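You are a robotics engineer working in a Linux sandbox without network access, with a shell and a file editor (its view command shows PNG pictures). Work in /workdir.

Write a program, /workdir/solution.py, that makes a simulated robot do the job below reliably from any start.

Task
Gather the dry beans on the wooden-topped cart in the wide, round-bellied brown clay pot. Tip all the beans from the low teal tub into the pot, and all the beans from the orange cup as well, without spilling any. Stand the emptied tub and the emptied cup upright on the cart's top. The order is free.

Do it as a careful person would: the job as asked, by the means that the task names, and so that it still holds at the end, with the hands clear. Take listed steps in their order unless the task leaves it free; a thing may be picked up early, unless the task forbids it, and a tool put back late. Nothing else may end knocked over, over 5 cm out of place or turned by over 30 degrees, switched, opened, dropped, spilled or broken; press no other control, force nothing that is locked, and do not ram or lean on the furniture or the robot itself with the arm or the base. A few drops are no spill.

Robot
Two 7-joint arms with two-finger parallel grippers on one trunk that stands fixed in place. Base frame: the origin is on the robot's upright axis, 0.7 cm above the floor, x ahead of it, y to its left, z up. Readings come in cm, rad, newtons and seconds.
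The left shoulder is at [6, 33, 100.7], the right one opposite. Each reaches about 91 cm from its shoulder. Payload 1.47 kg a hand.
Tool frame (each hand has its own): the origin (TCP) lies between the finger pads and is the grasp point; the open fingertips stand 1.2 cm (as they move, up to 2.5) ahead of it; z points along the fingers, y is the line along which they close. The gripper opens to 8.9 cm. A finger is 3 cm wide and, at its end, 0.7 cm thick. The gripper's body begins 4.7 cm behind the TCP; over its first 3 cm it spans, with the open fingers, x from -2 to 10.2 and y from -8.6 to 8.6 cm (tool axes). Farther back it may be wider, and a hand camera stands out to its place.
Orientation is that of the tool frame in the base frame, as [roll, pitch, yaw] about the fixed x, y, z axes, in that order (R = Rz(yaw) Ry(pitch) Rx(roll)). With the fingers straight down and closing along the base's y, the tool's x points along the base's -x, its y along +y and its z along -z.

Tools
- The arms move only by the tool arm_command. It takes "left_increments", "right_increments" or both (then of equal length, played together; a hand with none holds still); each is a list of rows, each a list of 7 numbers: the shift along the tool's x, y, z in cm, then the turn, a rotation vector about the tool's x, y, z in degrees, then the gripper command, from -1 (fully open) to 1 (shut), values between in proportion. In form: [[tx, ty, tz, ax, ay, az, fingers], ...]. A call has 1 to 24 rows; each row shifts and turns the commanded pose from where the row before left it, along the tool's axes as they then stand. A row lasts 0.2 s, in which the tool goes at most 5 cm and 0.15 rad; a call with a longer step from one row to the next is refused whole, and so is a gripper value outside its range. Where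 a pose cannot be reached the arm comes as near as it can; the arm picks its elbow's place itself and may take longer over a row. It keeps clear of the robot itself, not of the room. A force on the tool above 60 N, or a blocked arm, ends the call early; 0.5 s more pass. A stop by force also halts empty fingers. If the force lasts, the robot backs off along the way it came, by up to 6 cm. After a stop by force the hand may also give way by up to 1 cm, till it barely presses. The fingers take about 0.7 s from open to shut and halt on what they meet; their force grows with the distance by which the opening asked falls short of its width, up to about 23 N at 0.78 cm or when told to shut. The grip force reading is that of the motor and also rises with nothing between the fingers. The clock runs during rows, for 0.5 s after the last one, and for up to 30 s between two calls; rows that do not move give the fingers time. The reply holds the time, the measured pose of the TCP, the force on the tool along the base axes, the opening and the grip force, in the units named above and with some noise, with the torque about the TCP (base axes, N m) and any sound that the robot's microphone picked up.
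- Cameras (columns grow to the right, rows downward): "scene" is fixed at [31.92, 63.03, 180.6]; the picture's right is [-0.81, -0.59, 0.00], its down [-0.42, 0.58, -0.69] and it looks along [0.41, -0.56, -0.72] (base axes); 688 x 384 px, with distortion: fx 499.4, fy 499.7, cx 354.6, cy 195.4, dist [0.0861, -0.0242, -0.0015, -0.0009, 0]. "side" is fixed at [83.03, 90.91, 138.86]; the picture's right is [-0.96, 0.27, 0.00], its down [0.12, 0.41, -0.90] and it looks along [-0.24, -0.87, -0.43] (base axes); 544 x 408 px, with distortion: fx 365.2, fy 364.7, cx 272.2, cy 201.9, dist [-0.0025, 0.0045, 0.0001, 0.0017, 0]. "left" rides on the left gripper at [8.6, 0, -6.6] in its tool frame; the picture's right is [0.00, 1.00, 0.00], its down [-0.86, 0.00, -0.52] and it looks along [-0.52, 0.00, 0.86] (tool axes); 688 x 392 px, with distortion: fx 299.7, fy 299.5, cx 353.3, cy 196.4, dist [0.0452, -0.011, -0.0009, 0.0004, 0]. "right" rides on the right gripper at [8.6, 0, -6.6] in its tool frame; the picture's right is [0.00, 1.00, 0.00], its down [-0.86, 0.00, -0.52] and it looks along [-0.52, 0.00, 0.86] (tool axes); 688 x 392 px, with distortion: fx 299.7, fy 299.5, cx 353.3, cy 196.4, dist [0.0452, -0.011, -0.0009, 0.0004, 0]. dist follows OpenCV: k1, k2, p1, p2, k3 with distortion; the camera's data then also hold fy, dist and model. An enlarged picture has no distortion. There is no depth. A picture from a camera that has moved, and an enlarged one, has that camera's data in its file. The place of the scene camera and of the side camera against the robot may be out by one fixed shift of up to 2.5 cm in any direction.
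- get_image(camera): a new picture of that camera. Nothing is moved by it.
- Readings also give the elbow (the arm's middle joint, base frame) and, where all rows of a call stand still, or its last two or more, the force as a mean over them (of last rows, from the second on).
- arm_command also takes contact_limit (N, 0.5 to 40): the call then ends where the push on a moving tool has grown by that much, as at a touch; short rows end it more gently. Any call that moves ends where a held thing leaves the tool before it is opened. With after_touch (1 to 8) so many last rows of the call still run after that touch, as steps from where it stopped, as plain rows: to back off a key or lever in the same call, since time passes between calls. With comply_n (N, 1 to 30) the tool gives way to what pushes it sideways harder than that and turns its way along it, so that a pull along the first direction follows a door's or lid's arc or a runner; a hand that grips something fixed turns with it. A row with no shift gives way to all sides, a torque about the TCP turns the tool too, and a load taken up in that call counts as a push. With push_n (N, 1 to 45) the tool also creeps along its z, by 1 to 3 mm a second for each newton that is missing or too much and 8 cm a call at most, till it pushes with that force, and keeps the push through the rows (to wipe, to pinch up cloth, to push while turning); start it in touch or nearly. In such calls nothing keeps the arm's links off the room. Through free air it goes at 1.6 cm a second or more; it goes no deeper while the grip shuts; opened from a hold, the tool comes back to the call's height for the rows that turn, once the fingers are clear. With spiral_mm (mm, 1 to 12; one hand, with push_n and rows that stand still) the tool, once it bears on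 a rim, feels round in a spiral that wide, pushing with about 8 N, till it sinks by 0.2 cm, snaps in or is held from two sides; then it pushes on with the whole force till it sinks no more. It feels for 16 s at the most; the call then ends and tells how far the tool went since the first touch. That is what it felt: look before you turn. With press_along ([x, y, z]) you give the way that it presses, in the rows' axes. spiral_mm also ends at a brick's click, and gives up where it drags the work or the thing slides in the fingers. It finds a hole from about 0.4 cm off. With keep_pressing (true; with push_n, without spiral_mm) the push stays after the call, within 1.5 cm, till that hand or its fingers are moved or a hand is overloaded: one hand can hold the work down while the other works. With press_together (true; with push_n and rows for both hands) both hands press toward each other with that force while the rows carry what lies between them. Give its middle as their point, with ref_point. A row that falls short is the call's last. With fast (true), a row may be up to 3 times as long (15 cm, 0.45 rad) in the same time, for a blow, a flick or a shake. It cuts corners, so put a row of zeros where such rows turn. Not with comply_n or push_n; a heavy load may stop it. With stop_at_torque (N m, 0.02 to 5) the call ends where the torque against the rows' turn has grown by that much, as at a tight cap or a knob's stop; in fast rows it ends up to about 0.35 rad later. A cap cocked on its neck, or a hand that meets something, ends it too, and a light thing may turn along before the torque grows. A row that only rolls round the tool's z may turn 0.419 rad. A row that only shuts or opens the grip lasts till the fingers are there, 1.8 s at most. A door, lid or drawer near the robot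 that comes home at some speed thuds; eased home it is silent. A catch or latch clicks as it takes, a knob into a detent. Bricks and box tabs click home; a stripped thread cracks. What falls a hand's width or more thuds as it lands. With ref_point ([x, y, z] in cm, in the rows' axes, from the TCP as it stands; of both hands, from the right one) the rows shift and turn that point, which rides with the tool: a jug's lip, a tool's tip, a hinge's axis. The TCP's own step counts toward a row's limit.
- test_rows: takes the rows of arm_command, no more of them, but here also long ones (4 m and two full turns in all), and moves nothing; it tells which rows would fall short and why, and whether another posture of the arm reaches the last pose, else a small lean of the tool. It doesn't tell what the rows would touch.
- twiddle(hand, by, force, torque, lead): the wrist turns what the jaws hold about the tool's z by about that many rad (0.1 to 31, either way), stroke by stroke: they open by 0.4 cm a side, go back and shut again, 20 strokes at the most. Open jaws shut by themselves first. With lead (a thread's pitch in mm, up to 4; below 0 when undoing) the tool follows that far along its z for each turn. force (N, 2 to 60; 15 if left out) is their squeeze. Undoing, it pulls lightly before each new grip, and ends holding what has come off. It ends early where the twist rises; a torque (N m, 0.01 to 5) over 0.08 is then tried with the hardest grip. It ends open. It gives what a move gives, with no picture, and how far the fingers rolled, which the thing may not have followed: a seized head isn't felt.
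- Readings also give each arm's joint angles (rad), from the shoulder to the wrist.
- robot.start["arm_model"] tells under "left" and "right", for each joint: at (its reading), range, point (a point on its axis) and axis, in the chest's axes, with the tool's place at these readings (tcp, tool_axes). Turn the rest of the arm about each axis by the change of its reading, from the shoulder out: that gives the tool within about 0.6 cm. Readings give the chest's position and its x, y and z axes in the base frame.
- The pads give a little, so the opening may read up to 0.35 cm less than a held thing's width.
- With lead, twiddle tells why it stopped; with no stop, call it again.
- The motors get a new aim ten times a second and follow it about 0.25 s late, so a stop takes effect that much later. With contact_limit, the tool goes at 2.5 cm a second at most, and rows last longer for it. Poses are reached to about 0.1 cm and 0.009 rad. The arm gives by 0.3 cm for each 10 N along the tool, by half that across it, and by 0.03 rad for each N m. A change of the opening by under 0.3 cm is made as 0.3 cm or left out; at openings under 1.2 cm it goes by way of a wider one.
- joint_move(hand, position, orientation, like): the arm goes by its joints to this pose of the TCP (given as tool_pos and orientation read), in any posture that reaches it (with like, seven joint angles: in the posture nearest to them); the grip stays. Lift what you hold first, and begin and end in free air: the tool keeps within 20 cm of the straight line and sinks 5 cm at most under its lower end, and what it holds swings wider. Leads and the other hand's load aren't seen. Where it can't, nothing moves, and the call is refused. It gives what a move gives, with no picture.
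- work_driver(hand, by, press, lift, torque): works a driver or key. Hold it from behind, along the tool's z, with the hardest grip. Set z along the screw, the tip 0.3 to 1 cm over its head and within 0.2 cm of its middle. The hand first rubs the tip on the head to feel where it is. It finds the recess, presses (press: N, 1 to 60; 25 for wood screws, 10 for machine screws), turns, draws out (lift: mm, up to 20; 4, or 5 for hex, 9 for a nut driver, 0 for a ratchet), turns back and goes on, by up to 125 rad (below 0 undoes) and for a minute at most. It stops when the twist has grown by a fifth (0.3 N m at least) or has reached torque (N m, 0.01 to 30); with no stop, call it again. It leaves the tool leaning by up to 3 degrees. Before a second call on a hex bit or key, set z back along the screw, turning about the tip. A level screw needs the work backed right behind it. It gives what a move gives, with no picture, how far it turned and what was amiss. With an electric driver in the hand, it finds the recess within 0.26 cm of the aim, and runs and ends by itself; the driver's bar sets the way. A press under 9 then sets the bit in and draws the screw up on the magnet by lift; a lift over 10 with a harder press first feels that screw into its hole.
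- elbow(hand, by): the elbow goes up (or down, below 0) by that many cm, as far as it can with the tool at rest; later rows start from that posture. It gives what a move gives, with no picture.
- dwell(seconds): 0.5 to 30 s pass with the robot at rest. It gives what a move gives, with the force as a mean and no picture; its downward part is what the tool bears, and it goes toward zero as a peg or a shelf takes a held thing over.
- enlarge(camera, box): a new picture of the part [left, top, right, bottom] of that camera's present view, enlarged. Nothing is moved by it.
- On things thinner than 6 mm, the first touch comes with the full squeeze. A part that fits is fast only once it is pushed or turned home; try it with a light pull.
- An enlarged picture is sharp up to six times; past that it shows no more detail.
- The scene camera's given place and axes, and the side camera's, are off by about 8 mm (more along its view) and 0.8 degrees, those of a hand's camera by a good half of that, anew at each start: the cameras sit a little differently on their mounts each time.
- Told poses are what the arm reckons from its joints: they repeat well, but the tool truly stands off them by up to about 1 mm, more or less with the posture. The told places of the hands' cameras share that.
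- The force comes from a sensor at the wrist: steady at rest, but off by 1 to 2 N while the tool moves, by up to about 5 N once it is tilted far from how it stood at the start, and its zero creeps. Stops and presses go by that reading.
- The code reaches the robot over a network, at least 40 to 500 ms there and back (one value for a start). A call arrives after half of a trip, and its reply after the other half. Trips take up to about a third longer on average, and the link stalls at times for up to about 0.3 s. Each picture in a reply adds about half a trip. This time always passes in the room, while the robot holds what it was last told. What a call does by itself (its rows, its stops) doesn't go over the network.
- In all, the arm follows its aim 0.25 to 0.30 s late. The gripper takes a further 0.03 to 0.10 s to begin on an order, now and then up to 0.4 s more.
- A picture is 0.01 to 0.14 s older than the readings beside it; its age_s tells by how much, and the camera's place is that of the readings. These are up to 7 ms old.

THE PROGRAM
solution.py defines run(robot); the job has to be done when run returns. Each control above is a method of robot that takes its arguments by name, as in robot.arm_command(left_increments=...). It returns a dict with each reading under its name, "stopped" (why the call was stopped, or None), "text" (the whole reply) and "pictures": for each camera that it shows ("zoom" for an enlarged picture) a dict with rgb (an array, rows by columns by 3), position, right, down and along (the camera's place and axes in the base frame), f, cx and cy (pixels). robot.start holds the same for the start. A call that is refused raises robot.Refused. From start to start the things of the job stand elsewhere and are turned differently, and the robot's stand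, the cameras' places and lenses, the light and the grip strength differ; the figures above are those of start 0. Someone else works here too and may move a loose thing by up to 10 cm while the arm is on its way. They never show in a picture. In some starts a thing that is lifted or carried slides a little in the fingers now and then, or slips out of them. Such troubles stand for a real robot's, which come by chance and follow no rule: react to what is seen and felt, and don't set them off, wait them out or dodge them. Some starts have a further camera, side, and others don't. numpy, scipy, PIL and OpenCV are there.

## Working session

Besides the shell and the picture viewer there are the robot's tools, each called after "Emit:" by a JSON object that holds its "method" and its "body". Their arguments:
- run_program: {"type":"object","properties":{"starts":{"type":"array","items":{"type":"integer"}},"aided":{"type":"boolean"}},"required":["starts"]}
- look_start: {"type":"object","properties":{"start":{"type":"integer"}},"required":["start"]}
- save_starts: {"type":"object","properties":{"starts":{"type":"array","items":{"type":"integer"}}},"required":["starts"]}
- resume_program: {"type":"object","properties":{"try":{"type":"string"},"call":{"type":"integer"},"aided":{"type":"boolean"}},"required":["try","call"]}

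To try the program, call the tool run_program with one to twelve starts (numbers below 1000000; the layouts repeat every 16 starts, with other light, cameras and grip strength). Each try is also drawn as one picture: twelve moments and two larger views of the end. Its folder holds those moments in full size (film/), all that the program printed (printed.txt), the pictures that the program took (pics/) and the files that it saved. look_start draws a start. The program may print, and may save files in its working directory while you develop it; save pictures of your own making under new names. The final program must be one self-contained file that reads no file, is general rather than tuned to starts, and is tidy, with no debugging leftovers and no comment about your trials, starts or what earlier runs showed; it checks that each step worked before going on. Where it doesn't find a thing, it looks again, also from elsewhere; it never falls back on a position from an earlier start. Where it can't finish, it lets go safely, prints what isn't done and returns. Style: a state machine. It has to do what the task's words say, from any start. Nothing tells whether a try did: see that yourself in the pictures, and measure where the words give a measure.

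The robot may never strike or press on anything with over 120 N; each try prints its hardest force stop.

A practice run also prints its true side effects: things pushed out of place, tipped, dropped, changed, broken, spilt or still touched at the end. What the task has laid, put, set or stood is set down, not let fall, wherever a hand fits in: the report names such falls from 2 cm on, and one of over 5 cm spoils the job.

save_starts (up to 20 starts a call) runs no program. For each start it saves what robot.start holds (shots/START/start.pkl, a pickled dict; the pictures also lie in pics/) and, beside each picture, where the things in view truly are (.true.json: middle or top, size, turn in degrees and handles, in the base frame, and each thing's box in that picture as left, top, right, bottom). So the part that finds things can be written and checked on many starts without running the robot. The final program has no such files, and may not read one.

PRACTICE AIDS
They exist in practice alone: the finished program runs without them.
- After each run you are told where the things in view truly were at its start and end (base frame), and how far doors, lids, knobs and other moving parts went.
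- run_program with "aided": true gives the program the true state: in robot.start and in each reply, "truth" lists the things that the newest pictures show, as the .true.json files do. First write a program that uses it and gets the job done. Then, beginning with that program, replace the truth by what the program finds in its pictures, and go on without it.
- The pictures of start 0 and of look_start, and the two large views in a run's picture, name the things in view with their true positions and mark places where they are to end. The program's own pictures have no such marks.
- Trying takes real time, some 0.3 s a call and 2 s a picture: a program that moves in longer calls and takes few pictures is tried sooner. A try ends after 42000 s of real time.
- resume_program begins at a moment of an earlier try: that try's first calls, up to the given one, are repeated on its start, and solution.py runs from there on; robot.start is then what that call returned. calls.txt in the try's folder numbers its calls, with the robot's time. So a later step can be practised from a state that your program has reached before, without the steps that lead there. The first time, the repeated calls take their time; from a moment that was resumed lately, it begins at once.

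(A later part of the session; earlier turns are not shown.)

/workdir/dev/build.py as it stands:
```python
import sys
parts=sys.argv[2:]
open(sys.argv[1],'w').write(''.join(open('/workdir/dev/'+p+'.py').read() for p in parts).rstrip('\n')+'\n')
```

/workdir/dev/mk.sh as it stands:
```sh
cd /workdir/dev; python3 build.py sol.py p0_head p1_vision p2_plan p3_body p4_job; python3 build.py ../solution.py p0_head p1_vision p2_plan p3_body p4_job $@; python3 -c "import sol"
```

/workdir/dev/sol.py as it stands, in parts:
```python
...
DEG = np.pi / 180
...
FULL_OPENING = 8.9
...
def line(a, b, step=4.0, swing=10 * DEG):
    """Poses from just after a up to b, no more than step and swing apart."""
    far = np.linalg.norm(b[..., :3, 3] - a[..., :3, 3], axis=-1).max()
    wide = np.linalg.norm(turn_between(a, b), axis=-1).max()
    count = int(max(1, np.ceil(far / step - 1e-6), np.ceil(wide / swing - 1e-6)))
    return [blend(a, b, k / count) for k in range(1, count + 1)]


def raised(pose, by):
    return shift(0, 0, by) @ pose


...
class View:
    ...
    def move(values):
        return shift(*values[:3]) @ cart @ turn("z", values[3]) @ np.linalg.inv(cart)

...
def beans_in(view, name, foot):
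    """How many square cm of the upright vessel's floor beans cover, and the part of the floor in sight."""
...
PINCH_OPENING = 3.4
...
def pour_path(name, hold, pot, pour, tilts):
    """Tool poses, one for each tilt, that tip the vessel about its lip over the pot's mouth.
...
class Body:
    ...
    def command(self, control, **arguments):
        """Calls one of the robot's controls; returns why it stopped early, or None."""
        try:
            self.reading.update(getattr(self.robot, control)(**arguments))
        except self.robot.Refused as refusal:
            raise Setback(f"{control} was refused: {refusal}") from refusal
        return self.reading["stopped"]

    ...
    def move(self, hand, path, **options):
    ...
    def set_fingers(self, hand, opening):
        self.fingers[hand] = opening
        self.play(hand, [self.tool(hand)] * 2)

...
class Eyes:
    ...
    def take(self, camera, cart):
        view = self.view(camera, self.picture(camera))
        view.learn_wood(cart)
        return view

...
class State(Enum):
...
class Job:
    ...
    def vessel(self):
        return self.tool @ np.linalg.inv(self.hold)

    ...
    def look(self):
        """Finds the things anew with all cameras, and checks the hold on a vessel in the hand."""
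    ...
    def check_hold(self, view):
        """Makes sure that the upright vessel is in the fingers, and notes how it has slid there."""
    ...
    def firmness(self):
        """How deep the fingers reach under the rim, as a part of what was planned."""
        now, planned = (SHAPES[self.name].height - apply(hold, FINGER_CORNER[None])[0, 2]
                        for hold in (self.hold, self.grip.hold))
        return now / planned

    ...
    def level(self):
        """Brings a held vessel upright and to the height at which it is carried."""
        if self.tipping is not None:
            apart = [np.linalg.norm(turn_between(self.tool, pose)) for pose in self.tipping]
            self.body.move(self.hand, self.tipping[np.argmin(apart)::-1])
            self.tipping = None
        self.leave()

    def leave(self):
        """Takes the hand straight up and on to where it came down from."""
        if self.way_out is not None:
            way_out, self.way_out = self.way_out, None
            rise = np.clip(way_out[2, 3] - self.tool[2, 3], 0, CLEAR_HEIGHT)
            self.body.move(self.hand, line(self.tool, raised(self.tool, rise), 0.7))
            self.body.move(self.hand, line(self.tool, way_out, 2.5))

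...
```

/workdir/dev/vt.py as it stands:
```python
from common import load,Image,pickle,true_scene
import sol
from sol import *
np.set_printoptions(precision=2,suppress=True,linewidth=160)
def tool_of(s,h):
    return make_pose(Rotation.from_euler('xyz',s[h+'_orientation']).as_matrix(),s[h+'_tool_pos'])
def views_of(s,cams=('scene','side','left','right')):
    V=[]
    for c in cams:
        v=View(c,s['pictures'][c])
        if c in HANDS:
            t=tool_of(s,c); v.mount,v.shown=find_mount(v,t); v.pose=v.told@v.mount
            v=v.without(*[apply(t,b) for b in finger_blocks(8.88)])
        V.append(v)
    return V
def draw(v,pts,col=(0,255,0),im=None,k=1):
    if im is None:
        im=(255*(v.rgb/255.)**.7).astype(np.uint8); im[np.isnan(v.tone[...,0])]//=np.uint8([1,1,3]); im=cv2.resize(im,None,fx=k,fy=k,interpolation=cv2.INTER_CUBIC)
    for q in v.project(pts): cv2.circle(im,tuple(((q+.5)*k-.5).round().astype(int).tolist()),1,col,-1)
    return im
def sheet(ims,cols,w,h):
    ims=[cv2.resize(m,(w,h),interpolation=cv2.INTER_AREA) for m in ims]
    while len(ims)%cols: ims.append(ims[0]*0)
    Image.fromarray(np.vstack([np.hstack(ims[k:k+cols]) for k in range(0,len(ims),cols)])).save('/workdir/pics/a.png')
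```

```bash
cd /workdir/dev; cat p3_body.py p4_job.py
```

```text
# ---------------------------------------------------------------- the robot

class Setback(Exception):
    """A step did not go as planned."""


class Body:
    """Moves the arms and keeps their newest readings."""

    def __init__(self, robot):
        self.robot = robot
        self.reading = dict(robot.start)
        self.arms = {hand: Arm(robot.start, hand) for hand in HANDS}
        self.fingers = dict.fromkeys(HANDS, FULL_OPENING)

    def tool(self, hand):
        attitude = Rotation.from_euler("xyz", self.reading[hand + "_orientation"])
        return make_pose(attitude.as_matrix(), self.reading[hand + "_tool_pos"])

    def joints(self, hand):
        return np.array(self.reading[hand + "_joint angles"])

    def opening(self, hand):
        return self.reading[hand + "_grip_width"]

    def balls(self, hand):
        return self.arms[hand].balls(self.joints(hand)[None])[0]

    def space(self, hand, scene):
        return Space(self.arms[hand], scene, self.balls(other_hand(hand)))

    def command(self, control, **arguments):
        """Calls one of the robot's controls; returns why it stopped early, or None."""
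        try:
            self.reading.update(getattr(self.robot, control)(**arguments))
        except self.robot.Refused as refusal:
            raise Setback(f"{control} was refused: {refusal}") from refusal
        return self.reading["stopped"]

    def rows(self, hand, start, path):
        grip = float(np.clip(1 - 2 * self.fingers[hand] / FULL_OPENING, -1, 1))
        rows = []
        for goal in path:
            for pose in line(start, goal, 4.5, 8 * DEG):
                step = np.linalg.inv(start) @ pose
                rows.append([*step[:3, 3].tolist(),
                             *Rotation.from_matrix(step[:3, :3]).as_rotvec(degrees=True).tolist(), grip])
                start = pose
        return rows

    def play(self, hand, path, **options):
        """Runs the tool through the poses; returns why it stopped early, or None."""
        rows = self.rows(hand, self.tool(hand), path)
        for k in range(0, len(rows), 24):
            stopped = self.command("arm_command", **{hand + "_increments": rows[k:k + 24]}, **options)
            if stopped:
                return stopped
        return None

    def move(self, hand, path, **options):
        stopped = self.play(hand, path, **options)
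        tool = self.tool(hand)
        if stopped:
            raise Setback(f"the {hand} arm stopped: {stopped}")
        if (np.linalg.norm(tool[:3, 3] - path[-1][:3, 3]) > 1.0
                or np.linalg.norm(turn_between(tool, path[-1])) > 5 * DEG):
            raise Setback(f"the {hand} arm fell short")

    def set_fingers(self, hand, opening):
        self.fingers[hand] = opening
        self.play(hand, [self.tool(hand)] * 2)

    def route(self, space, goal):
        """Postures that lead by the joints to goal, clear of everything, or None."""
        start = self.joints(space.arm.hand)
        least = min(0.0, space.slack(start[None])[0] - 0.3)
        best, best_slack = [goal], space.swing(start, goal)
        random = np.random.default_rng(0)
        for spread in np.linspace(0.15, 0.8, 150):
            if best_slack >= least + (2.0 if spread < 0.3 else 0.3):
                break
            via = start + random.uniform(0.2, 0.8, 7) * (goal - start) + random.normal(0, spread, 7)
            if space.slack(via[None])[0] > best_slack + 0.5:
                slack = min(space.swing(start, via), space.swing(via, goal))
                if slack > best_slack + 0.5:
                    best, best_slack = [via, goal], slack
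        return best if best_slack >= least else None

    def swing(self, space, goals):
        """Takes the empty hand by its joints to the first of the postures that it has a clear way to."""
        hand = space.arm.hand
        route = next(filter(None, (self.route(space, goal) for goal in goals)), None)
        if route is None:
            raise Setback(f"the {hand} arm has no clear way")
        for posture in route:
            start = self.joints(hand)
            count = int(np.ceil(np.abs((posture - start) / [1, 1, 1, 1, 1.5, 1.5, 3]).max() / 0.8 - 0.01))
            for q in np.linspace(start, posture, count + 1)[1:]:
                tool = space.arm.tool(q[None])[0]
                stopped = self.command("joint_move", hand=hand, position=tool[:3, 3].tolist(), like=q.tolist(),
                                       orientation=Rotation.from_matrix(tool[:3, :3]).as_euler("xyz").tolist())
                if stopped:
                    raise Setback(f"the {hand} arm stopped: {stopped}")


def other_hand(hand):
    return HANDS[1 - HANDS.index(hand)]


class Eyes:
    """Takes pictures, with each camera's pose corrected and the robot's own parts blanked out."""
    BALL = np.concatenate([circle(np.cos(up), np.sin(up), 8) for up in (-1.2, -0.4, 0.4, 1.2)])

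    def __init__(self, body):
        self.body = body
        self.cameras = sorted({*body.robot.start["pictures"], *HANDS})
        self.offsets = dict.fromkeys(self.cameras, np.eye(4))

    def picture(self, camera):
        return self.body.robot.get_image(camera=camera)["pictures"][camera]

    def view(self, camera, picture):
        view = View(camera, picture)
        view.pose = view.told @ self.offsets[camera]
        parts = []
        for hand in HANDS:
            if hand == camera:
                parts += [apply(self.body.tool(hand), block) for block in finger_blocks(self.body.opening(hand))]
            else:
                parts += list(self.body.balls(hand)[:, None] + BALL_RADII[:, None, None] * self.BALL)
        return view.without(*parts)

    def take(self, camera, cart):
        view = self.view(camera, self.picture(camera))
        view.learn_wood(cart)
        return view

    def survey(self):
        """Calibrates the cameras on the open fingers and the cart; gives the cart's pose and the views."""
        pictures = {camera: self.picture(camera) for camera in self.cameras}
        self.offsets = dict.fromkeys(self.cameras, np.eye(4))
        for hand in HANDS:
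            self.offsets[hand], shown = find_mount(View(hand, pictures[hand]), self.body.tool(hand))
            if shown < 0.5:
                raise Setback(f"the {hand} fingers do not show well")
        views = [self.view(camera, picture) for camera, picture in pictures.items()]
        cart = guess_cart(views)
        for view in views:
            view.learn_wood(cart)
        cart, shown = fit_cart(views, cart)
        if shown < 0.4:
            raise Setback("the cart does not show well")
        self.offsets = {view.camera: np.linalg.inv(view.told) @ view.pose for view in views}
        return cart, views


# ---------------------------------------------------------------- the job

class State(Enum):
    SURVEY = auto()
    SEARCH = auto()
    CHOOSE = auto()
    APPROACH = auto()
    PINCH = auto()
    LIFT = auto()
    CARRY = auto()
    TIP = auto()
    GO_BACK = auto()
    SET_DOWN = auto()
    RELEASE = auto()
    RECOVER = auto()
    FINISH = auto()
    GIVE_UP = auto()
    DONE = auto()


class Job:
    """The state machine: each state is the method of its name and returns the next state."""
    MOST_STEPS = 150
    MOST_SETBACKS = 14
    MOST_APPROACHES = 8
    NO_BEANS = 0.15  # square cm

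    def __init__(self, robot):
        self.body = Body(robot)
        self.eyes = Eyes(self.body)
        self.scene = None
        self.seen = set()  # the things that the newest look showed
        self.todo = list(VESSELS)
        self.approaches = dict.fromkeys(VESSELS, 0)
        self.tips = dict.fromkeys(VESSELS, 0)
        self.setbacks = 0
        self.name = self.grip = None  # the vessel being worked on and the way to take it
        self.passes = self.planned = None  # the postures of that plan and the feet it was made for
        self.hold = None  # the tool's pose in the vessel's frame while it is held
        self.emptied = False
        self.home = self.place = None  # poses of the vessel: where it should go back, where it will
        self.pour = self.tipping = None
        self.way_out = None  # the tool's pose over the vessel while the hand is down at it

    def run(self):
        state = State.SURVEY
        for step in itertools.count():
            if state is State.DONE:
                return
            if step == self.MOST_STEPS:
                state = State.GIVE_UP
            try:
                state = getattr(self, state.name.lower())()
            except Setback as setback:
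                print(f"{state.name}: {setback}")
                self.setbacks += 1
                state = State.RECOVER if self.setbacks <= self.MOST_SETBACKS else State.GIVE_UP

    # ---- what the states share

    @property
    def hand(self):
        return self.grip.hand

    @property
    def tool(self):
        return self.body.tool(self.hand)

    @property
    def vessel(self):
        return self.tool @ np.linalg.inv(self.hold)

    @property
    def space(self):
        return self.body.space(self.hand, self.scene.without(self.name))

    def is_clear(self, path, hold):
        """Whether the working arm can follow the path with the vessel in that hold."""
        _, slack = self.space.follow(self.body.joints(self.hand)[None], path, held_skin(self.name, hold[None]), 0.4)
        return slack[0] >= 0

    def find_things(self, views):
        self.seen = set()
        for name in SHAPES:
            foot = None if self.hold is not None and name == self.name else locate(views, name, self.scene)
            if foot is not None:
                self.scene.feet[name] = foot
                self.seen.add(name)

    def look(self):
        """Finds the things anew with all cameras, and checks the hold on a vessel in the hand."""
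        views = {camera: self.eyes.take(camera, self.scene.cart) for camera in self.eyes.cameras}
        load = []
        if self.hold is not None:
            self.check_hold(views[self.hand])
            load = [apply(self.vessel, hull(self.name, 0.5))]
        self.find_things([view.without(*load) for view in views.values()])
        return views

    def measure(self, view):
        """Places the standing vessel, and with it the top's height, exactly from a close view."""
        foot, shown = fit_thing([view], self.name, self.scene.feet[self.name], 1.0)
        if shown < 0.25 or abs(foot[2] - self.scene.top) > 2.5:
            raise Setback(f"the {self.name} does not stand where it was seen")
        self.scene.feet[self.name] = foot
        self.scene.set_top(foot[2])

    def check_hold(self, view):
        """Makes sure that the upright vessel is in the fingers, and notes how it has slid there."""
        if not self.is_pinching():
            raise Setback(f"the {self.name} is not in the fingers")
        vessel = self.vessel
        foot, shown = fit_thing([view], self.name, vessel[:3, 3], 1.0)
        if shown > 0.25 and np.linalg.norm(foot - vessel[:3, 3]) < 2.0:
            self.hold = np.linalg.inv(make_pose(vessel[:3, :3], foot)) @ self.tool

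    def is_pinching(self):
        return 0.12 < self.body.opening(self.hand) < 2.2

    def firmness(self):
        """How deep the fingers reach under the rim, as a part of what was planned."""
        now, planned = (SHAPES[self.name].height - apply(hold, FINGER_CORNER[None])[0, 2]
                        for hold in (self.hold, self.grip.hold))
        return now / planned

    def has_beans(self, view, foot):
        return beans_in(view, self.name, foot)[0] > self.NO_BEANS

    def park(self, hand, target, avoid=None):
        """Takes an empty hand high up and out of the way, its camera on target."""
        self.body.set_fingers(hand, PINCH_OPENING)
        space = self.body.space(hand, self.scene)
        self.body.swing(space, plan_lookouts(space, self.body.joints(hand), target, avoid)[:6])

    def stand_down(self, vessel):
        """Lowers the held vessel to that pose until the top bears it."""
        down = vessel @ self.hold
        self.way_out = raised(down, CARRY_HEIGHT)
        self.body.move(self.hand, [self.way_out, raised(down, 2.5)], contact_limit=5)
        stopped = self.body.play(self.hand, line(raised(down, 2.5), raised(down, -2.0), 0.3), contact_limit=3)
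        if not stopped or not self.is_pinching() or self.tool[2, 3] - down[2, 3] > 1.8:
            raise Setback(f"the {self.name} did not come to stand on the top")
        self.scene.feet[self.name] = vessel[:3, 3]
        self.hold = None

    def level(self):
        """Brings a held vessel upright and to the height at which it is carried."""
        if self.tipping is not None:
            apart = [np.linalg.norm(turn_between(self.tool, pose)) for pose in self.tipping]
            self.body.move(self.hand, self.tipping[np.argmin(apart)::-1])
            self.tipping = None
        self.leave()

    def leave(self):
        """Takes the hand straight up and on to where it came down from."""
        if self.way_out is not None:
            way_out, self.way_out = self.way_out, None
            rise = np.clip(way_out[2, 3] - self.tool[2, 3], 0, CLEAR_HEIGHT)
            self.body.move(self.hand, line(self.tool, raised(self.tool, rise), 0.7))
            self.body.move(self.hand, line(self.tool, way_out, 2.5))

    def let_go(self):
        self.hold = self.tipping = None
        if self.grip is not None:
            self.body.set_fingers(self.hand, PINCH_OPENING)
            self.leave()

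    # ---- the states

    def survey(self):
        """Finds the cart and the things on it."""
        cart, views = self.eyes.survey()
        self.scene = Scene(cart)
        self.find_things(views)
        return State.CHOOSE if self.seen == set(SHAPES) else State.SEARCH

    def search(self):
        """Looks from elsewhere for what did not show."""
        found = set()
        for along in (0, 30, -30):
            for hand in HANDS:
                self.park(hand, apply(self.scene.cart, np.array([[along, 0, 0]]))[0])
            self.look()
            found |= self.seen
            if found == set(SHAPES):
                break
        self.seen = found
        return State.CHOOSE if "pot" in found and found & set(self.todo) else State.FINISH

    def choose(self):
        """Picks the vessel, the hand and the grip with the most room."""
        names = [name for name in self.todo if self.approaches[name] < self.MOST_APPROACHES]
        if not names:
            return State.FINISH
        if "pot" not in self.seen or not self.seen & set(names):
            return State.SEARCH
        for step in (8 * DEG, 3 * DEG):
            plans = [(plan, name) for name in names if name in self.seen for arm in self.body.arms.values()
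                     for plan in [plan_vessel(Space(arm, self.scene.without(name)), name, self.scene.feet[name], step)]
                     if plan]
            if plans:
                (_, self.grip, self.passes), self.name = max(plans, key=lambda pair: pair[0][0])
                self.planned = dict(self.scene.feet)
                return State.APPROACH
        raise Setback("no clear way to take and tip the " + " or the ".join(names))

    def approach(self):
        """Brings the hand over the vessel and sees whether the plan still holds."""
        self.approaches[self.name] += 1
        self.park(other_hand(self.hand), self.scene.feet["pot"], self.body.arms[self.hand].balls(self.passes))
        self.body.set_fingers(self.hand, PINCH_OPENING)
        self.body.swing(self.body.space(self.hand, self.scene), [self.grip.hover])
        views = self.look()
        if self.name not in self.seen or any(
                np.linalg.norm(self.scene.feet[name] - self.planned[name]) > 3 for name in (self.name, "pot")):
            return State.CHOOSE
        self.measure(views[self.hand])
        self.find_things(list(views.values()))
        down = self.grip.tool_at(self.scene.feet[self.name])
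        clear = raised(down, CLEAR_HEIGHT)
        return State.PINCH if self.is_clear(line(self.tool, clear) + line(clear, down), self.grip.hold) else State.CHOOSE

    def pinch(self):
        """Goes down over the vessel's wall and shuts the fingers on it."""
        foot = self.scene.feet[self.name]
        self.way_out = self.tool
        self.body.move(self.hand, [raised(self.grip.tool_at(foot), CLEAR_HEIGHT)], contact_limit=5)
        self.measure(self.eyes.take(self.hand, self.scene.cart))
        if np.linalg.norm(self.scene.feet[self.name] - foot) > 1.5:
            raise Setback(f"the {self.name} has moved")
        down = self.grip.tool_at(self.scene.feet[self.name])
        self.body.play(self.hand, [raised(down, CLEAR_HEIGHT - 0.5), down], contact_limit=4)
        if np.linalg.norm(self.tool[:3, 3] - down[:3, 3]) > 0.7:
            raise Setback(f"the fingers met something over the {self.name}")
        self.body.set_fingers(self.hand, 0.0)
        self.home = down @ np.linalg.inv(self.grip.hold)
        self.hold = np.linalg.inv(self.home) @ self.tool
        self.check_hold(self.eyes.take(self.hand, self.scene.cart))
        if self.firmness() < 0.7:
            self.hold = None
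            raise Setback(f"the pinch on the {self.name} is too shallow")
        return State.LIFT

    def lift(self):
        """Raises the vessel above the pot's rim."""
        del self.scene.feet[self.name]
        self.emptied, self.pour, self.place = False, None, None
        self.leave()
        return State.CARRY

    def carry(self):
        """Takes the vessel to the pot, until a new look shows it right over the mouth."""
        self.look()
        if self.firmness() < 0.55:
            raise Setback(f"the {self.name} has slid too far in the fingers")
        if "pot" not in self.seen:
            raise Setback("the pot does not show")
        pot = self.scene.feet["pot"]
        if self.pour is not None:
            path, _ = pour_path(self.name, self.hold, pot, self.pour, np.linspace(0, FULL_TILT, 14))
            if np.linalg.norm(path[0][:3, 3] - self.tool[:3, 3]) < 2.5 and self.is_clear(path, self.hold):
                return State.TIP
        pours = rate_pours(self.space, self.name, self.body.joints(self.hand)[None], self.hold[None])
        if not pours:
            raise Setback("this grip cannot pour into the pot")
        self.pour = max(pours, key=lambda rated: rated[0])[2]
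        path, _ = pour_path(self.name, self.hold, pot, self.pour, [0.0])
        self.body.move(self.hand, carry_path(self.hold, self.tool, path[0]))
        return State.CARRY

    def tip(self):
        """Tips the beans out, further and with a rocking if some stayed before, and looks into the vessel."""
        again = self.tips[self.name] > 0
        self.tips[self.name] += 1
        for extra in (25, 15, 5, 0) if again else (0,):
            tilts = np.arange(0, FULL_TILT + (extra + 1) * DEG, 5 * DEG)
            self.tipping, _ = pour_path(self.name, self.hold, self.scene.feet["pot"], self.pour, tilts)
            if self.is_clear(self.tipping, self.hold):
                break
        self.body.move(self.hand, self.tipping)
        if again:
            self.body.move(self.hand, [self.tipping[-4], self.tipping[-1]] * 3)
        self.body.command("dwell", seconds=1.0)
        self.level()
        view = self.eyes.take(self.hand, self.scene.cart)
        self.check_hold(view)
        self.emptied = not self.has_beans(view, self.vessel[:3, 3])
        return State.GO_BACK if self.emptied or again else State.CARRY

    def go_back(self):
        """Takes the vessel over a free place, until a new look shows that it is still free."""
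        self.look()
        if self.place is not None:
            down = self.place @ self.hold
            up = raised(down, CARRY_HEIGHT)
            if np.linalg.norm(up[:3, 3] - self.tool[:3, 3]) < 2.5 and self.is_clear([up] + line(up, down), self.hold):
                return State.SET_DOWN
        self.place = plan_place(self.space, self.name, self.body.joints(self.hand), self.hold, self.home)
        if self.place is None:
            raise Setback(f"no free place for the {self.name}")
        self.body.move(self.hand, carry_path(self.hold, self.tool, raised(self.place @ self.hold, CARRY_HEIGHT)))
        return State.GO_BACK

    def set_down(self):
        self.stand_down(self.place)
        return State.RELEASE

    def release(self):
        """Lets go and checks from above that the vessel stands and is empty."""
        self.let_go()
        self.body.set_fingers(self.hand, FULL_OPENING)
        view = self.look()[self.hand]
        self.measure(view)
        if not self.has_beans(view, self.scene.feet[self.name]):
            self.todo.remove(self.name)
        return State.CHOOSE

    def recover(self):
        """Gets back to a state from which the job can go on."""
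        if self.scene is None:
            for hand in HANDS:
                self.body.move(hand, [self.body.tool(hand) @ turn("z", (-1) ** self.setbacks * self.setbacks * 0.3)])
            return State.SURVEY if self.setbacks < 5 else State.GIVE_UP
        if self.hold is not None and self.is_pinching():
            self.level()
            return State.GO_BACK
        self.let_go()
        self.look()
        return State.CHOOSE

    def finish(self):
        """Takes both hands clear and checks that everything stands."""
        for hand in HANDS:
            self.park(hand, self.scene.cart[:3, 3])
        self.look()
        self.report()
        return State.DONE

    def give_up(self):
        """Stands a held vessel back where it came from and lets go."""
        try:
            if self.hold is not None and self.is_pinching():
                self.level()
                self.body.move(self.hand, carry_path(self.hold, self.tool, raised(self.home @ self.hold, CARRY_HEIGHT)))
                self.stand_down(self.home)
            self.let_go()
        except Setback as setback:
            print(f"Could not let go: {setback}")
        self.report()
        return State.DONE

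    def report(self):
        undone = [f"the {name} is not emptied" for name in self.todo]
        undone += [f"the {name} was not seen standing on the cart" for name in VESSELS if name not in self.seen]
        print("Not done: " + "; ".join(undone) if undone else "Done: the beans are in the pot, tub and cup stand empty.")


def run(robot):
    Job(robot).run()
```

```bash
cd /workdir/dev; cat x_log.py lv.py t7.py common.py; ls /workdir/runs
```

```text
import pickle, time, traceback
_N={'pot':'clay pot','tub':'small tub','cup':'bean cup','bottle':'baby lotion bottle'}
class _Spy:
    def __init__(s,robot): s.r=robot; s.start=robot.start; s.Refused=robot.Refused; s.truth={t['name']:t for t in robot.start.get('truth',[])}; s.log=[]; s.lines=[]; s.job=None; s.state=''
    def __getattr__(s,k):
        def f(**a):
            r=getattr(s.r,k)(**a)
            for t in r.get('truth',[]): s.truth[t['name']]=t
            if k=='get_image':
                j=s.job; p=dict(r['pictures'][a['camera']])
                s.log.append(dict(state=s.state,camera=a['camera'],picture=p,truth=r.get('truth'),reading={k:v for k,v in j.body.reading.items() if k not in('pictures','text','arm_model','truth')},offset=j.eyes.offsets[a['camera']],scene=j.scene and (j.scene.cart.copy(),dict(j.scene.feet)),name=j.name,hold=j.hold,hand=j.grip and j.grip.hand))
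            elif r.get('stopped'): s.say('  stop',r['stopped'][:90])
            return r
        return f
    def say(s,*a): s.lines.append(' '.join(map(str,a)))
    def foot(s,n):
        t=s.truth.get(_N[n]); return np.r_[t['centre'][:2],t['centre'][2]-SHAPES[n].height/2] if t else np.zeros(3)*np.nan
def run(robot):
    np.set_printoptions(precision=2,suppress=True,linewidth=200)
    spy=_Spy(robot); job=spy.job=Job(spy); G=globals(); aided=bool(spy.truth)
    def wrap_state(n):
        f=getattr(job,n)
        def g():
            spy.state=n; t0=time.time(); spy.say(n.upper(),job.name,round(job.body.reading['time']))
            try: r=f()
            except Setback as e: spy.say('  SETBACK',str(e)[:150]); raise
            if n=='choose' and r is State.APPROACH: spy.say('  plan',job.name,job.hand,'pitch',np.degrees(np.arcsin(-job.grip.hold[2,2])).round(),'score',round(job.grip.score,1),f'{time.time()-t0:.0f}s')
            if n=='carry': spy.say('  pour',np.degrees([job.pour.heading,job.pour.lip]).round(),job.pour.veer)
            if n=='set_down': spy.say('  stood',np.round(job.tool[2,3]-job.way_out[2,3]+CARRY_HEIGHT,2),'from home',(job.place-job.home)[:2,3])
            return r
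        setattr(job,n,g)
    for st in State:
        if st is not State.DONE: wrap_state(st.name.lower())
    ft,fi,bi,ch,fc,fm=job.find_things,G['fit_thing'],G['beans_in'],job.check_hold,G['fit_cart'],G['find_mount']
    def find_things(v):
        ft(v); spy.say('  look',*[f"{n}{job.scene.feet[n]-spy.foot(n) if aided and _N[n] in spy.truth else job.scene.feet[n].round(1)}" for n in SHAPES if n in job.seen],'MISSING' if len(job.seen)+(job.hold is not None)<4 else '')
    def fit(v,n,f,rise):
        r=fi(v,n,f,rise)
        if rise>.5: spy.say('  fit',n,'d',r[0]-f,'err',r[0]-spy.foot(n),'shown',round(r[1],2))
        return r
    def beans(v,n,f): r=bi(v,n,f); spy.say('  beans',np.round(r,2)); return r
    def hold(v): ch(v); spy.say('  hold w',job.body.opening(job.hand),'firm',round(job.firmness(),2))
    def cart(*a): r=fc(*a); spy.say('  cart',r[0][:3,3],round(r[1],2)); return r
    def mount(*a): r=fm(*a); spy.say('  mount',r[0][:3,3],round(r[1],2)); return r
    job.find_things=find_things; job.check_hold=hold; G.update(fit_thing=fit,beans_in=beans,fit_cart=cart,find_mount=mount)
    try: job.run()
    except Exception: spy.say(traceback.format_exc()); print(traceback.format_exc()[-700:])
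    finally:
        G.update(fit_thing=fi,beans_in=bi,fit_cart=fc,find_mount=fm)
        open('log.txt','w').write('\n'.join(spy.lines)+'\n')
        for e in spy.log: e['picture']['rgb']=cv2.imencode('.png',np.asarray(e['picture']['rgb']))[1]
        pickle.dump(spy.log,open('log.pkl','wb'))
import sys
from vt import *
def entries(run):
    L=pickle.load(open(f'/workdir/runs/{run}/log.pkl','rb'))
    for e in L: e['picture']['rgb']=cv2.imdecode(e['picture']['rgb'],1)
    return L
def view_of(e):
    v=View(e['camera'],e['picture']); v.pose=v.told@e['offset']; r=e['reading']; c=e['camera']
    if c in HANDS: v=v.without(*[apply(tool_of(r,c),b) for b in finger_blocks(r[c+'_grip_width'])])
    if e['scene']: v.learn_wood(e['scene'][0])
    return v
if __name__=='__main__':
    L=entries(sys.argv[1]); st=sys.argv[2].split(','); lo,hi=(int(x) for x in sys.argv[3].split(':')); ims=[]
    for k,e in enumerate(L):
        if e['state'] in st and (e['camera']==e['hand'] or 'all' in st):
            im=(255*(e['picture']['rgb']/255.)**.75).astype(np.uint8)
            if 'all' not in st: im=np.ascontiguousarray(im[92:392,130:560])
            cv2.putText(im,f"{k} {e['state']} {e['reading']['time']:.0f}",(4,18),0,.6,(255,255,0),2); ims.append(im)
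    print(len(ims)); sheet(ims[lo:hi],4,400,280 if 'all' not in st else 240)
from vt import *
from c3 import prep,N
import time,sys,os
from multiprocessing import Pool
def scene_of(i):
    f=f'/tmp/scene_{i}.pkl'
    if not os.path.exists(f):
        s,T,V,c=prep(i,('scene','side','left','right')); sc=Scene(c)
        for n in SHAPES:
            ft=locate(V,n,sc)
            if ft is not None: sc.feet[n]=ft
        pickle.dump(sc,open(f,'wb'))
    return pickle.load(open(f,'rb'))
def one(i):
    s,T=load(i); sc=scene_of(i); A={h:Arm(s,h) for h in HANDS}; out=f'{i:2d}'
    for n in VESSELS:
        t0=time.time(); P={h:plan_vessel(Space(A[h],sc.without(n)),n,sc.feet[n],.14) for h in HANDS}; P={h:p for h,p in P.items() if p}
        out+=f' | {n} '+' '.join(f'{h[0]}{p[0]:.1f}/{np.degrees(np.arcsin(-p[1].hold[2,2])):.0f}' for h,p in P.items())
        if P:
            h=max(P,key=lambda h:P[h][0]); o=HANDS[1-HANDS.index(h)]; av=A[h].balls(P[h][2])
            L=plan_lookouts(Space(A[o],sc),np.array(s[o+'_joint angles']),sc.feet['pot'],av)
            out+=f' L{len(L)} gap {ball_gap(A[o].balls(L[0][None]),BALL_RADII,av,BALL_RADII).min():.0f} {A[o].tool(L[0][None])[0,:3,3].round()}' if L else ' NO LOOKOUT'
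        out+=f' {time.time()-t0:.1f}s'
    return out
if __name__=='__main__':
    for r in Pool(2).map(one,map(int,sys.argv[1:])): print(r)
import pickle, json, glob, numpy as np, cv2
from PIL import Image
def load(i):
    s=pickle.load(open(f'/workdir/shots/{i}/start.pkl','rb'))
    T={}
    for f in glob.glob(f'/workdir/shots/{i}/pics/*.true.json'):
        for t in json.load(open(f))['things']: T[t['name']]=t
    return s,T
def proj(p,X):
    X=np.asarray(X,float); R=np.array([p['right'],p['down'],p['along']],float)
    c=(X-np.array(p['position']))@R.T
    z=np.maximum(c[...,2],1e-3); x=c[...,0]/z; y=c[...,1]/z
    k1,k2,p1,p2,k3=p.get('dist',np.zeros(5)); r2=x*x+y*y
    g=1+k1*r2+k2*r2*r2+k3*r2**3
    u=x*g+2*p1*x*y+p2*(r2+2*x*x); v=y*g+p1*(r2+2*y*y)+2*p2*x*y
    out=np.stack([u*p['f']+p['cx'],v*p.get('fy',p['f'])+p['cy']],-1)
    out[(c[...,2]<1)|(r2>2.2)]=-1000
    return out
def ray(p,uv):
    uv=np.asarray(uv,float).reshape(-1,1,2)
    K=np.array([[p['f'],0,p['cx']],[0,p.get('fy',p['f']),p['cy']],[0,0,1]])
    n=cv2.undistortPoints(uv,K,np.array(p.get('dist',np.zeros(5)),float)).reshape(-1,2)
    R=np.array([p['right'],p['down'],p['along']],float)
    return np.c_[n,np.ones(len(n))]@R
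def onz(p,uv,z):
    d=ray(p,uv); o=np.array(p['position']); return o+d*((z-o[2])/d[:,2])[:,None]
def sample(p,X):
    uv=proj(p,X).astype(np.float32)
    return cv2.remap(np.asarray(p['rgb']),uv[...,0],uv[...,1],cv2.INTER_LINEAR)
CARTS={0:([76.0,-1.0],-86.5),11:([76.0,-17.0],-47)}
def true_scene(S,i,T=None):
    if T is None: s,T=load(i)
    t=T.get('white cart top')
    if t is None:
        return None
    cart=S.shift(*t['top'])@S.turn('z',np.radians(t['yaw']))
    feet={}
    for n,k in (('pot','clay pot'),('tub','small tub'),('cup','bean cup'),('bottle','baby lotion bottle')):
        if k in T: feet[n]=np.array([*T[k]['centre'][:2],T[k]['foot_top_z'][0]])
    return S.Scene(cart,feet)
002_start6
003_start6
004_start11
004_start14
004_start8
004_start9
005_start6
005_start8
006_start1
006_start13
006_start2
006_start24
006_start3
006_start4
006_start40
006_start5
006_start7
006_start9
010_start7
011_start40
011_start7
011_start8
```

```bash
cd /workdir/dev; sh mk.sh x_log; cat vt.py; python3 lv.py 010_start7 tip,release,pinch 0:16; head -c 3500 /workdir/runs/010_start7/log.txt
```

```text
from common import load,Image,pickle,true_scene
import sol
from sol import *
np.set_printoptions(precision=2,suppress=True,linewidth=160)
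def tool_of(s,h):
    return make_pose(Rotation.from_euler('xyz',s[h+'_orientation']).as_matrix(),s[h+'_tool_pos'])
def views_of(s,cams=('scene','side','left','right')):
    V=[]
    for c in cams:
        v=View(c,s['pictures'][c])
        if c in HANDS:
            t=tool_of(s,c); v.mount,v.shown=find_mount(v,t); v.pose=v.told@v.mount
            v=v.without(*[apply(t,b) for b in finger_blocks(8.88)])
        V.append(v)
    return V
def draw(v,pts,col=(0,255,0),im=None,k=1):
    if im is None:
        im=(255*(v.rgb/255.)**.7).astype(np.uint8); im[np.isnan(v.tone[...,0])]//=np.uint8([1,1,3]); im=cv2.resize(im,None,fx=k,fy=k,interpolation=cv2.INTER_CUBIC)
    for q in v.project(pts): cv2.circle(im,tuple(((q+.5)*k-.5).round().astype(int).tolist()),1,col,-1)
    return im
def sheet(ims,cols,w,h):
    ims=[cv2.resize(m,(w,h),interpolation=cv2.INTER_AREA) for m in ims]
    while len(ims)%cols: ims.append(ims[0]*0)
    Image.fromarray(np.vstack([np.hstack(ims[k:k+cols]) for k in range(0,len(ims),cols)])).save('/workdir/pics/a.png')
35
SURVEY None 0
  mount [-0.63 -0.16  0.09] 0.97
  mount [ 0.29  0.12 -0.32] 0.92
  cart [82.81 -2.68 85.04] 0.72
  look pot[-0.13  0.47 -0.66] tub[ 0.04  0.13 -0.65] cup[ 0.24  0.53 -0.63] bottle[ 73.3 -40.2  85. ] 
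CHOOSE None 0
  plan cup right pitch 45.0 score 4.1 6s
APPROACH cup 0
  look pot[ 0.17 -0.26 -0.66] tub[-0.32  0.12 -0.65] cup[ 0.08 -0.12 -0.63] bottle[ 72.8 -40.5  85. ] 
  fit cup d [0.08 0.11 0.5 ] err [ 0.16 -0.01 -0.14] shown 0.59
  look pot[ 0.12  0.08 -0.16] tub[-0.37  0.46 -0.15] cup[ 0.05 -0.08 -0.14] bottle[ 72.8 -40.1  85.5] 
PINCH cup 21
  fit cup d [0.02 0.05 0.33] err [ 0.08 -0.03  0.19] shown 0.66
  fit cup d [ 0.23 -0.07 -0.13] err [ 0.1  -0.    0.06] shown 0.52
  hold w 1.22 firm 0.94
LIFT cup 31
CARRY cup 35
  fit cup d [-0.   -0.02 -0.  ] err [ 0.08 -0.05 -0.03] shown 0.51
  hold w 1.22 firm 0.94
  look pot[-0.2   0.24  0.17] tub[-0.44  0.63  0.18] bottle[ 72.8 -39.9  85.9] 
  pour [30. 70.] 0.0
CARRY cup 40
  fit cup d [ 0.23  0.52 -0.4 ] err [-0.17  0.11 -0.16] shown 0.55
  hold w 0.97 firm 0.8
  look pot[-0.01  0.07  0.17] tub[0.19 0.09 0.18] bottle[-0.15  0.04  0.17] 
  pour [30. 70.] 0.0
TIP cup 40
  fit cup d [ 0.04  0.23 -0.19] err [-0.27  0.18 -0.26] shown 0.57
  hold w 0.94 firm 0.73
  beans [1.29 0.52]
CARRY cup 56
  fit cup d [ 0.02 -0.01 -0.02] err [-0.25  0.17 -0.27] shown 0.58
  hold w 0.94 firm 0.73
  look pot[0.01 0.09 0.17] tub[0.19 0.13 0.18] bottle[-0.15  0.14  0.17] 
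  pour [30. 70.] 0.0
TIP cup 56
  fit cup d [ 0.2   0.45 -0.52] err [-0.51  0.15 -0.74] shown 0.65
  hold w 0.86 firm 0.54
  beans [1.16 0.61]
GO_BACK cup 78
  fit cup d [ 0.   -0.   -0.01] err [-0.61  0.15 -0.75] shown 0.67
  hold w 0.86 firm 0.54
  look pot[0.01 0.06 0.17] tub[0.2  0.12 0.18] bottle[-0.13  0.01  0.17] 
GO_BACK cup 83
  fit cup d [ 0.12 -0.16  0.08] err [-0.44  0.09 -0.81] shown 0.49
  hold w 0.83 firm 0.57
  look pot[-0.24  0.45  0.17] tub[-0.37  0.61  0.18] bottle[-0.11  0.36  0.17] 
SET_DOWN cup 83
  stop stopped in row 9 (right hand): the force on the tool changed by as much as was asked; the 
  stood 0.74 from home [2. 0.]
RELEASE cup 93
  look pot[-0.11  0.41  0.17] tub[-0.35  0.71  0.18] cup[ 0.07 -0.05  0.19] bottle[-0.13  0.81  0.17] 
  fit cup d [ 0.12  0.06 -0.15] err [0.19 0.01 0.04] shown 0.96
  beans [0.69 1.  ]
CHOOSE cup 99
  plan cup right pitch 37.0 score 3.9 5s
APPROACH cup 99
  look pot[-0.49  0.59  0.02] tub[-0.37  0.53  0.03] cup[ 0.07 -0.04  0.04] bottle[0.02 0.45 0.02] 
  fit cup d [0.09 0.09 0.25] err [0.16 0.05 0.29] shown 0.56
  look pot[-0.58  0.7   0.26] tub[-0.4   0.94  0.27] cup[ 0.05 -0.01  0.29] bottle[0.04 0.58 0.26] 
PINCH cup 110
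  fit cup d [ 0.03  0.   -0.2 ] err [ 0.08 -0.01  0.08] shown 0.6
  fit cup d [-0.07  0.27 -0.7 ] err [-0.18  0.46 -0.62] shown 0.53
  hold w 1.3 firm 0.71
LIFT cup 120
CARRY cup 124
  fit cup d [-0.    0.03  0.06] err [-0.12  0.43 -0.65] shown 0.58
  hold w 1.3 firm 0.73
  look pot[-0.63  0.44  0.06] tub[-0.38  0.55  0.07] bottle[0.05 0.44 0.06] 
  pour [30. 70.] 0.0
CARRY cup 129
  fit cup d [ 0.2  -0.02  0.21] err [ 0.12  0.35 -0.42] shown 0.57
  hold w 1.3 firm 0.82
  look pot[0.02 0.14 0.06] tub[0.24 0.13 0.07] bottle[-0.18 -0.03  0.06] 
  pour [30. 70.] 0.0
TIP cup 129
  fit cup d [0.05 0.26 0.23] err [ 0.11 -0.42  0.16] shown 0.52
  hold w 0.68 firm 0.91
  beans [0.   0.46]
GO_BACK cup 150
  fit cup d [-0.    0.01 -0.01] err [ 0.11 -0.41  0.15] shown 0.51
  hold w 0.68 firm 0.91
  look pot[-0.02  0.17  0.06] tub[0.19 0.09 0.07] bottle[-0.
```

View /workdir/pics/a.png

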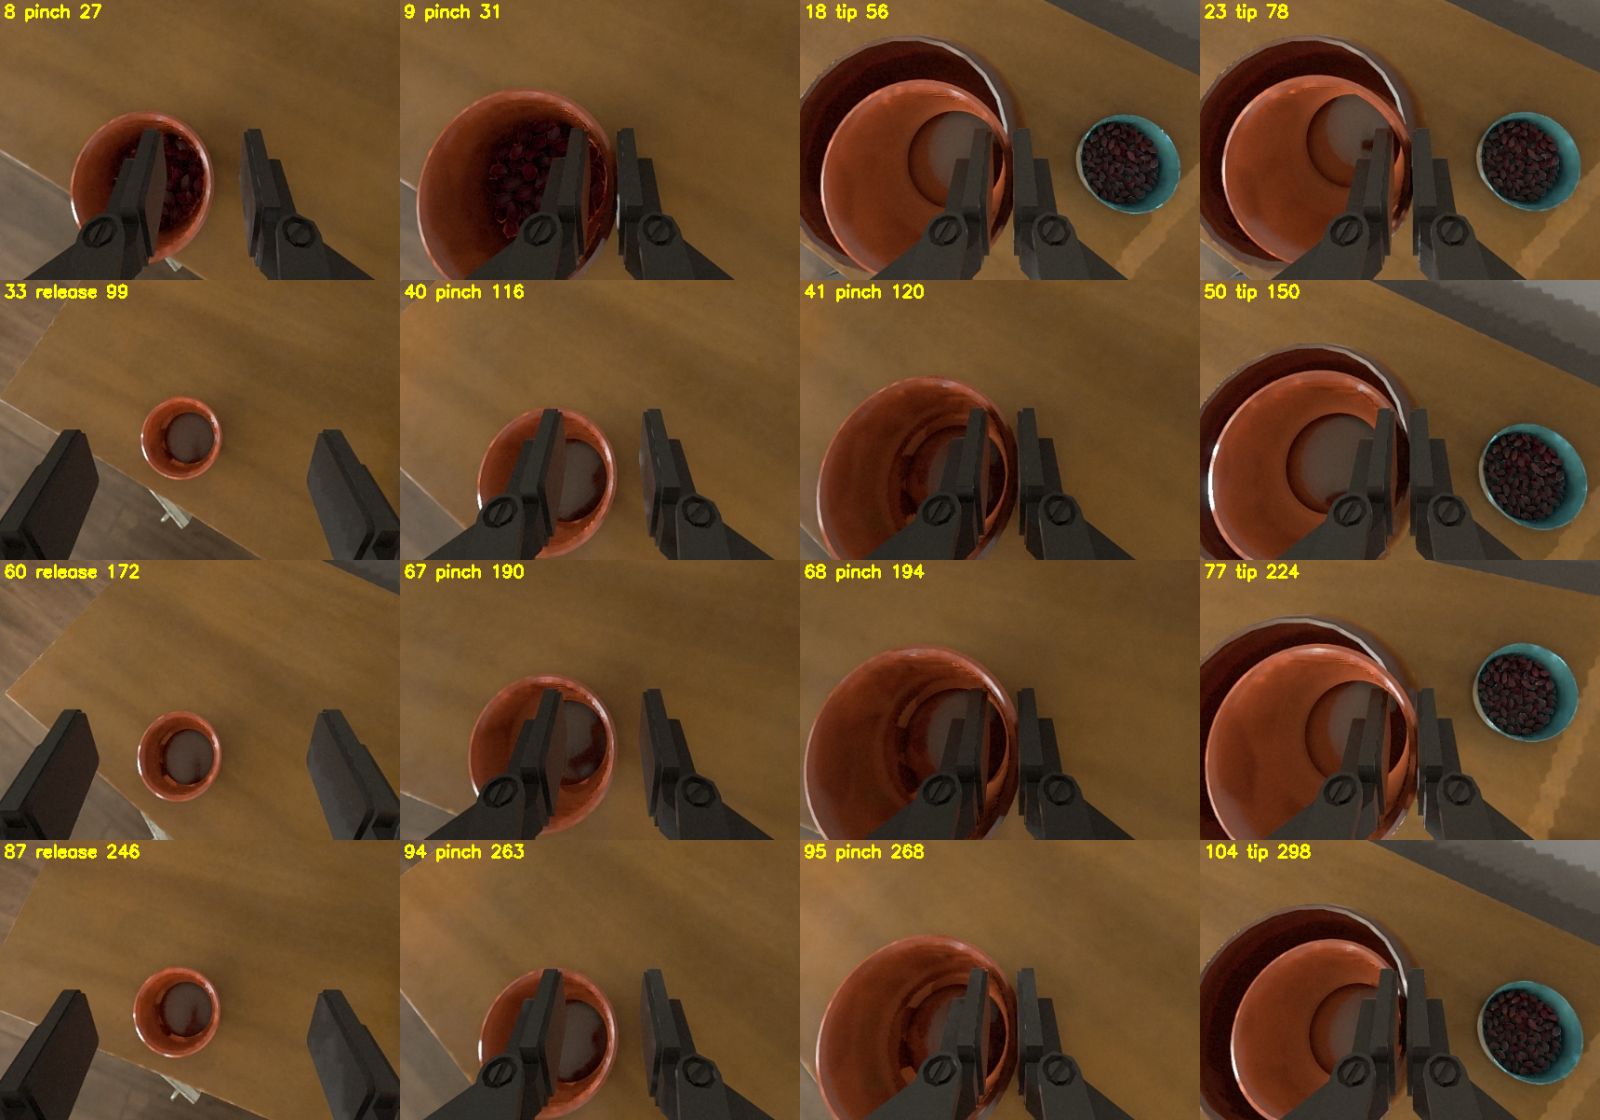

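```bash
cd /workdir/dev; cat > x_beans.py <<'EOF'

_Job=Job
class Job(_Job):
    def shot(self,tag):
        self.body.robot.state=tag
        return self.eyes.take(self.hand,self.scene.cart)
    def tip(self):
        top=92
        for k in range(9):
            tilts=np.linspace(0,top*DEG,20)
            self.tipping,_=pour_path(self.name,self.hold,self.scene.feet["pot"],self.pour,tilts)
            self.body.move(self.hand,self.tipping); self.body.command("dwell",seconds=1.0); self.level()
            v=self.shot('tip'); self.check_hold(v)
            a=beans_in(v,self.name,self.vessel[:3,3])
            self.body.robot.say('  top',top)
            if a[0]<(7 if self.name=='cup' else 12) or self.firmness()<.55: break
            top+=4
        return State.GO_BACK
    def release(self):
        self.body.set_fingers(self.hand,PINCH_OPENING)
        self.body.move(self.hand,line(self.tool,raised(self.tool,5),.7)); self.body.set_fingers(self.hand,FULL_OPENING)
        self.shot('low'); self.leave(); self.shot('high')
        self.todo.remove(self.name); self.look()
        return State.CHOOSE
EOF
sh mk.sh x_beans x_log
```

```text
(no output)
```

Emit:
{"method": "run_program", "body": {"starts": [0,10,12,15], "aided": true}}

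```text
start 0: the program ran to its end; ended at 240 s after 149 calls; force stops 0; side effects: none; picture: runs/012_start0/film.png
truly, at the start (base frame, cm): bean cup middle [82.2, 18.9, 88.5], turned -10.0 degrees; clay pot middle [74.9, -3.7, 91.5], turned -167.0 degrees; small tub middle [84.5, -30.7, 87.1], turned -176.0 degrees
truly, at the end (base frame, cm): bean cup middle [82.3, 18.6, 88.5], turned -8.0 degrees; clay pot middle [74.9, -3.7, 91.5], turned -167.0 degrees; small tub middle [84.5, -30.8, 87.1], turned -174.0 degrees; baby lotion bottle middle [66.3, -44.9, 94.0], turned -115.0 degrees
truly, parts that move: white cart side top drawer slides from 0 (shut) to 265 (open) mm: 0 at the start, 0 to 0 on the way, 0 at the end; white cart side third drawer slides from 0 (shut) to 265 (open) mm: 28.4 at the start, 28.4 to 28.4 on the way, 28.4 at the end; white cart drawer slides from 0 (shut) to 265 (open) mm: 0 at the start, 0 to 0 on the way, 0 at the end
Done: the beans are in the pot, tub and cup stand empty.

start 10: the program ran to its end; ended at 226 s after 150 calls; force stops 0; side effects: none; picture: runs/012_start10/film.png
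truly, at the start (base frame, cm): bean cup middle [88.2, 21.8, 90.1], turned 94.0 degrees; clay pot middle [75.5, 0.7, 93.1], turned -87.0 degrees; white cart top top [78.3, -3.3, 86.6], turned -96.0 degrees; small tub middle [76.2, -34.2, 88.7], turned 5.0 degrees; clip magnet middle [9.7, -50.2, 141.9], turned 174.0 degrees; card magnet middle [16.6, -51.6, 150.9], turned 174.0 degrees
truly, at the end (base frame, cm): bean cup middle [88.3, 22.1, 90.1], turned 98.0 degrees; clay pot middle [75.5, 0.7, 93.1], turned -87.0 degrees; white cart top top [78.3, -3.3, 86.6], turned -96.0 degrees; small tub middle [76.2, -33.9, 88.7], turned 3.0 degrees; baby lotion bottle middle [60.7, -32.1, 95.6], turned -126.0 degrees; clip magnet middle [9.7, -50.2, 141.9], turned 174.0 degrees
truly, parts that move: white cart drawer slides from 0 (shut) to 265 (open) mm: 0 at the start, 0 to 0 on the way, 0 at the end; white cart side top drawer slides from 0 (shut) to 265 (open) mm: 0 at the start, 0 to 0 on the way, 0 at the end; white cart side third drawer slides from 0 (shut) to 265 (open) mm: 0 at the start, 0 to 0 on the way, 0 at the end
FINISH: the right arm stopped: stopped (right hand): the arm was blocked (forearm on something outside); the commanded pose is now the measured one
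Done: the beans are in the pot, tub and cup stand empty.

start 12: the program ran to its end; ended at 330 s after 157 calls; force stops 0; side effects: none; picture: runs/012_start12/film.png
truly, at the start (base frame, cm): bean cup middle [56.0, 7.2, 89.0], turned 169.0 degrees; clay pot middle [75.1, 14.2, 91.9], turned -16.0 degrees; white cart top top [72.0, -3.6, 85.4], turned -94.0 degrees; small tub middle [65.1, -31.2, 87.6], turned 173.0 degrees
truly, at the end (base frame, cm): bean cup middle [59.0, 5.5, 89.0], turned 161.0 degrees; clay pot middle [75.1, 14.2, 91.9], turned -16.0 degrees; white cart top top [72.0, -3.6, 85.4], turned -94.0 degrees; small tub middle [65.1, -30.5, 87.6], turned -169.0 degrees; clip magnet middle [4.9, -52.6, 140.7], turned 176.0 degrees; card magnet middle [11.8, -53.8, 149.7], turned 176.0 degrees; baby lotion bottle middle [59.5, -46.0, 94.4], turned -124.0 degrees
truly, parts that move: white cart drawer slides from 0 (shut) to 265 (open) mm: 0 at the start, 0 to 0 on the way, 0 at the end; white cart side top drawer slides from 0 (shut) to 265 (open) mm: 0 at the start, 0 to 0 on the way, 0 at the end; white cart side third drawer slides from 0 (shut) to 265 (open) mm: 0 at the start, 0 to 0 on the way, 0 at the end
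Done: the beans are in the pot, tub and cup stand empty.

start 15: the program ran to its end; ended at 262 s after 177 calls; force stops 0; side effects: none; picture: runs/012_start15/film.png
truly, at the start (base frame, cm): bean cup middle [80.8, 32.5, 88.9], turned -120.0 degrees; clay pot middle [69.5, -6.2, 91.9], turned 133.0 degrees; small tub middle [80.4, -37.5, 87.5], turned -86.0 degrees
truly, at the end (base frame, cm): bean cup middle [80.8, 32.5, 88.9], turned -120.0 degrees; clay pot middle [69.5, -6.2, 91.9], turned 133.0 degrees; white cart top top [71.6, -9.4, 85.4], turned -90.0 degrees; small tub middle [80.3, -37.6, 87.5], turned -79.0 degrees; card magnet middle [15.4, -64.0, 149.7], turned -180.0 degrees
truly, parts that move: white cart side top drawer slides from 0 (shut) to 265 (open) mm: 29.1 at the start, 29.1 to 29.1 on the way, 29.1 at the end; white cart side third drawer slides from 0 (shut) to 265 (open) mm: 0 at the start, 0 to 0 on the way, 0 at the end; white cart drawer slides from 0 (shut) to 265 (open) mm: 0 at the start, 0 to 0 on the way, 0 at the end
PINCH: the cup does not stand where it was seen
APPROACH: the cup does not stand where it was seen
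APPROACH: the cup does not stand where it was seen
APPROACH: the cup does not stand where it was seen
APPROACH: the cup does not stand where it was seen
APPROACH: the cup does not stand where it was seen
APPROACH: the cup does not stand where it was seen
APPROACH: the cup does not stand where it was seen
Not done: the cup is not emptied
```

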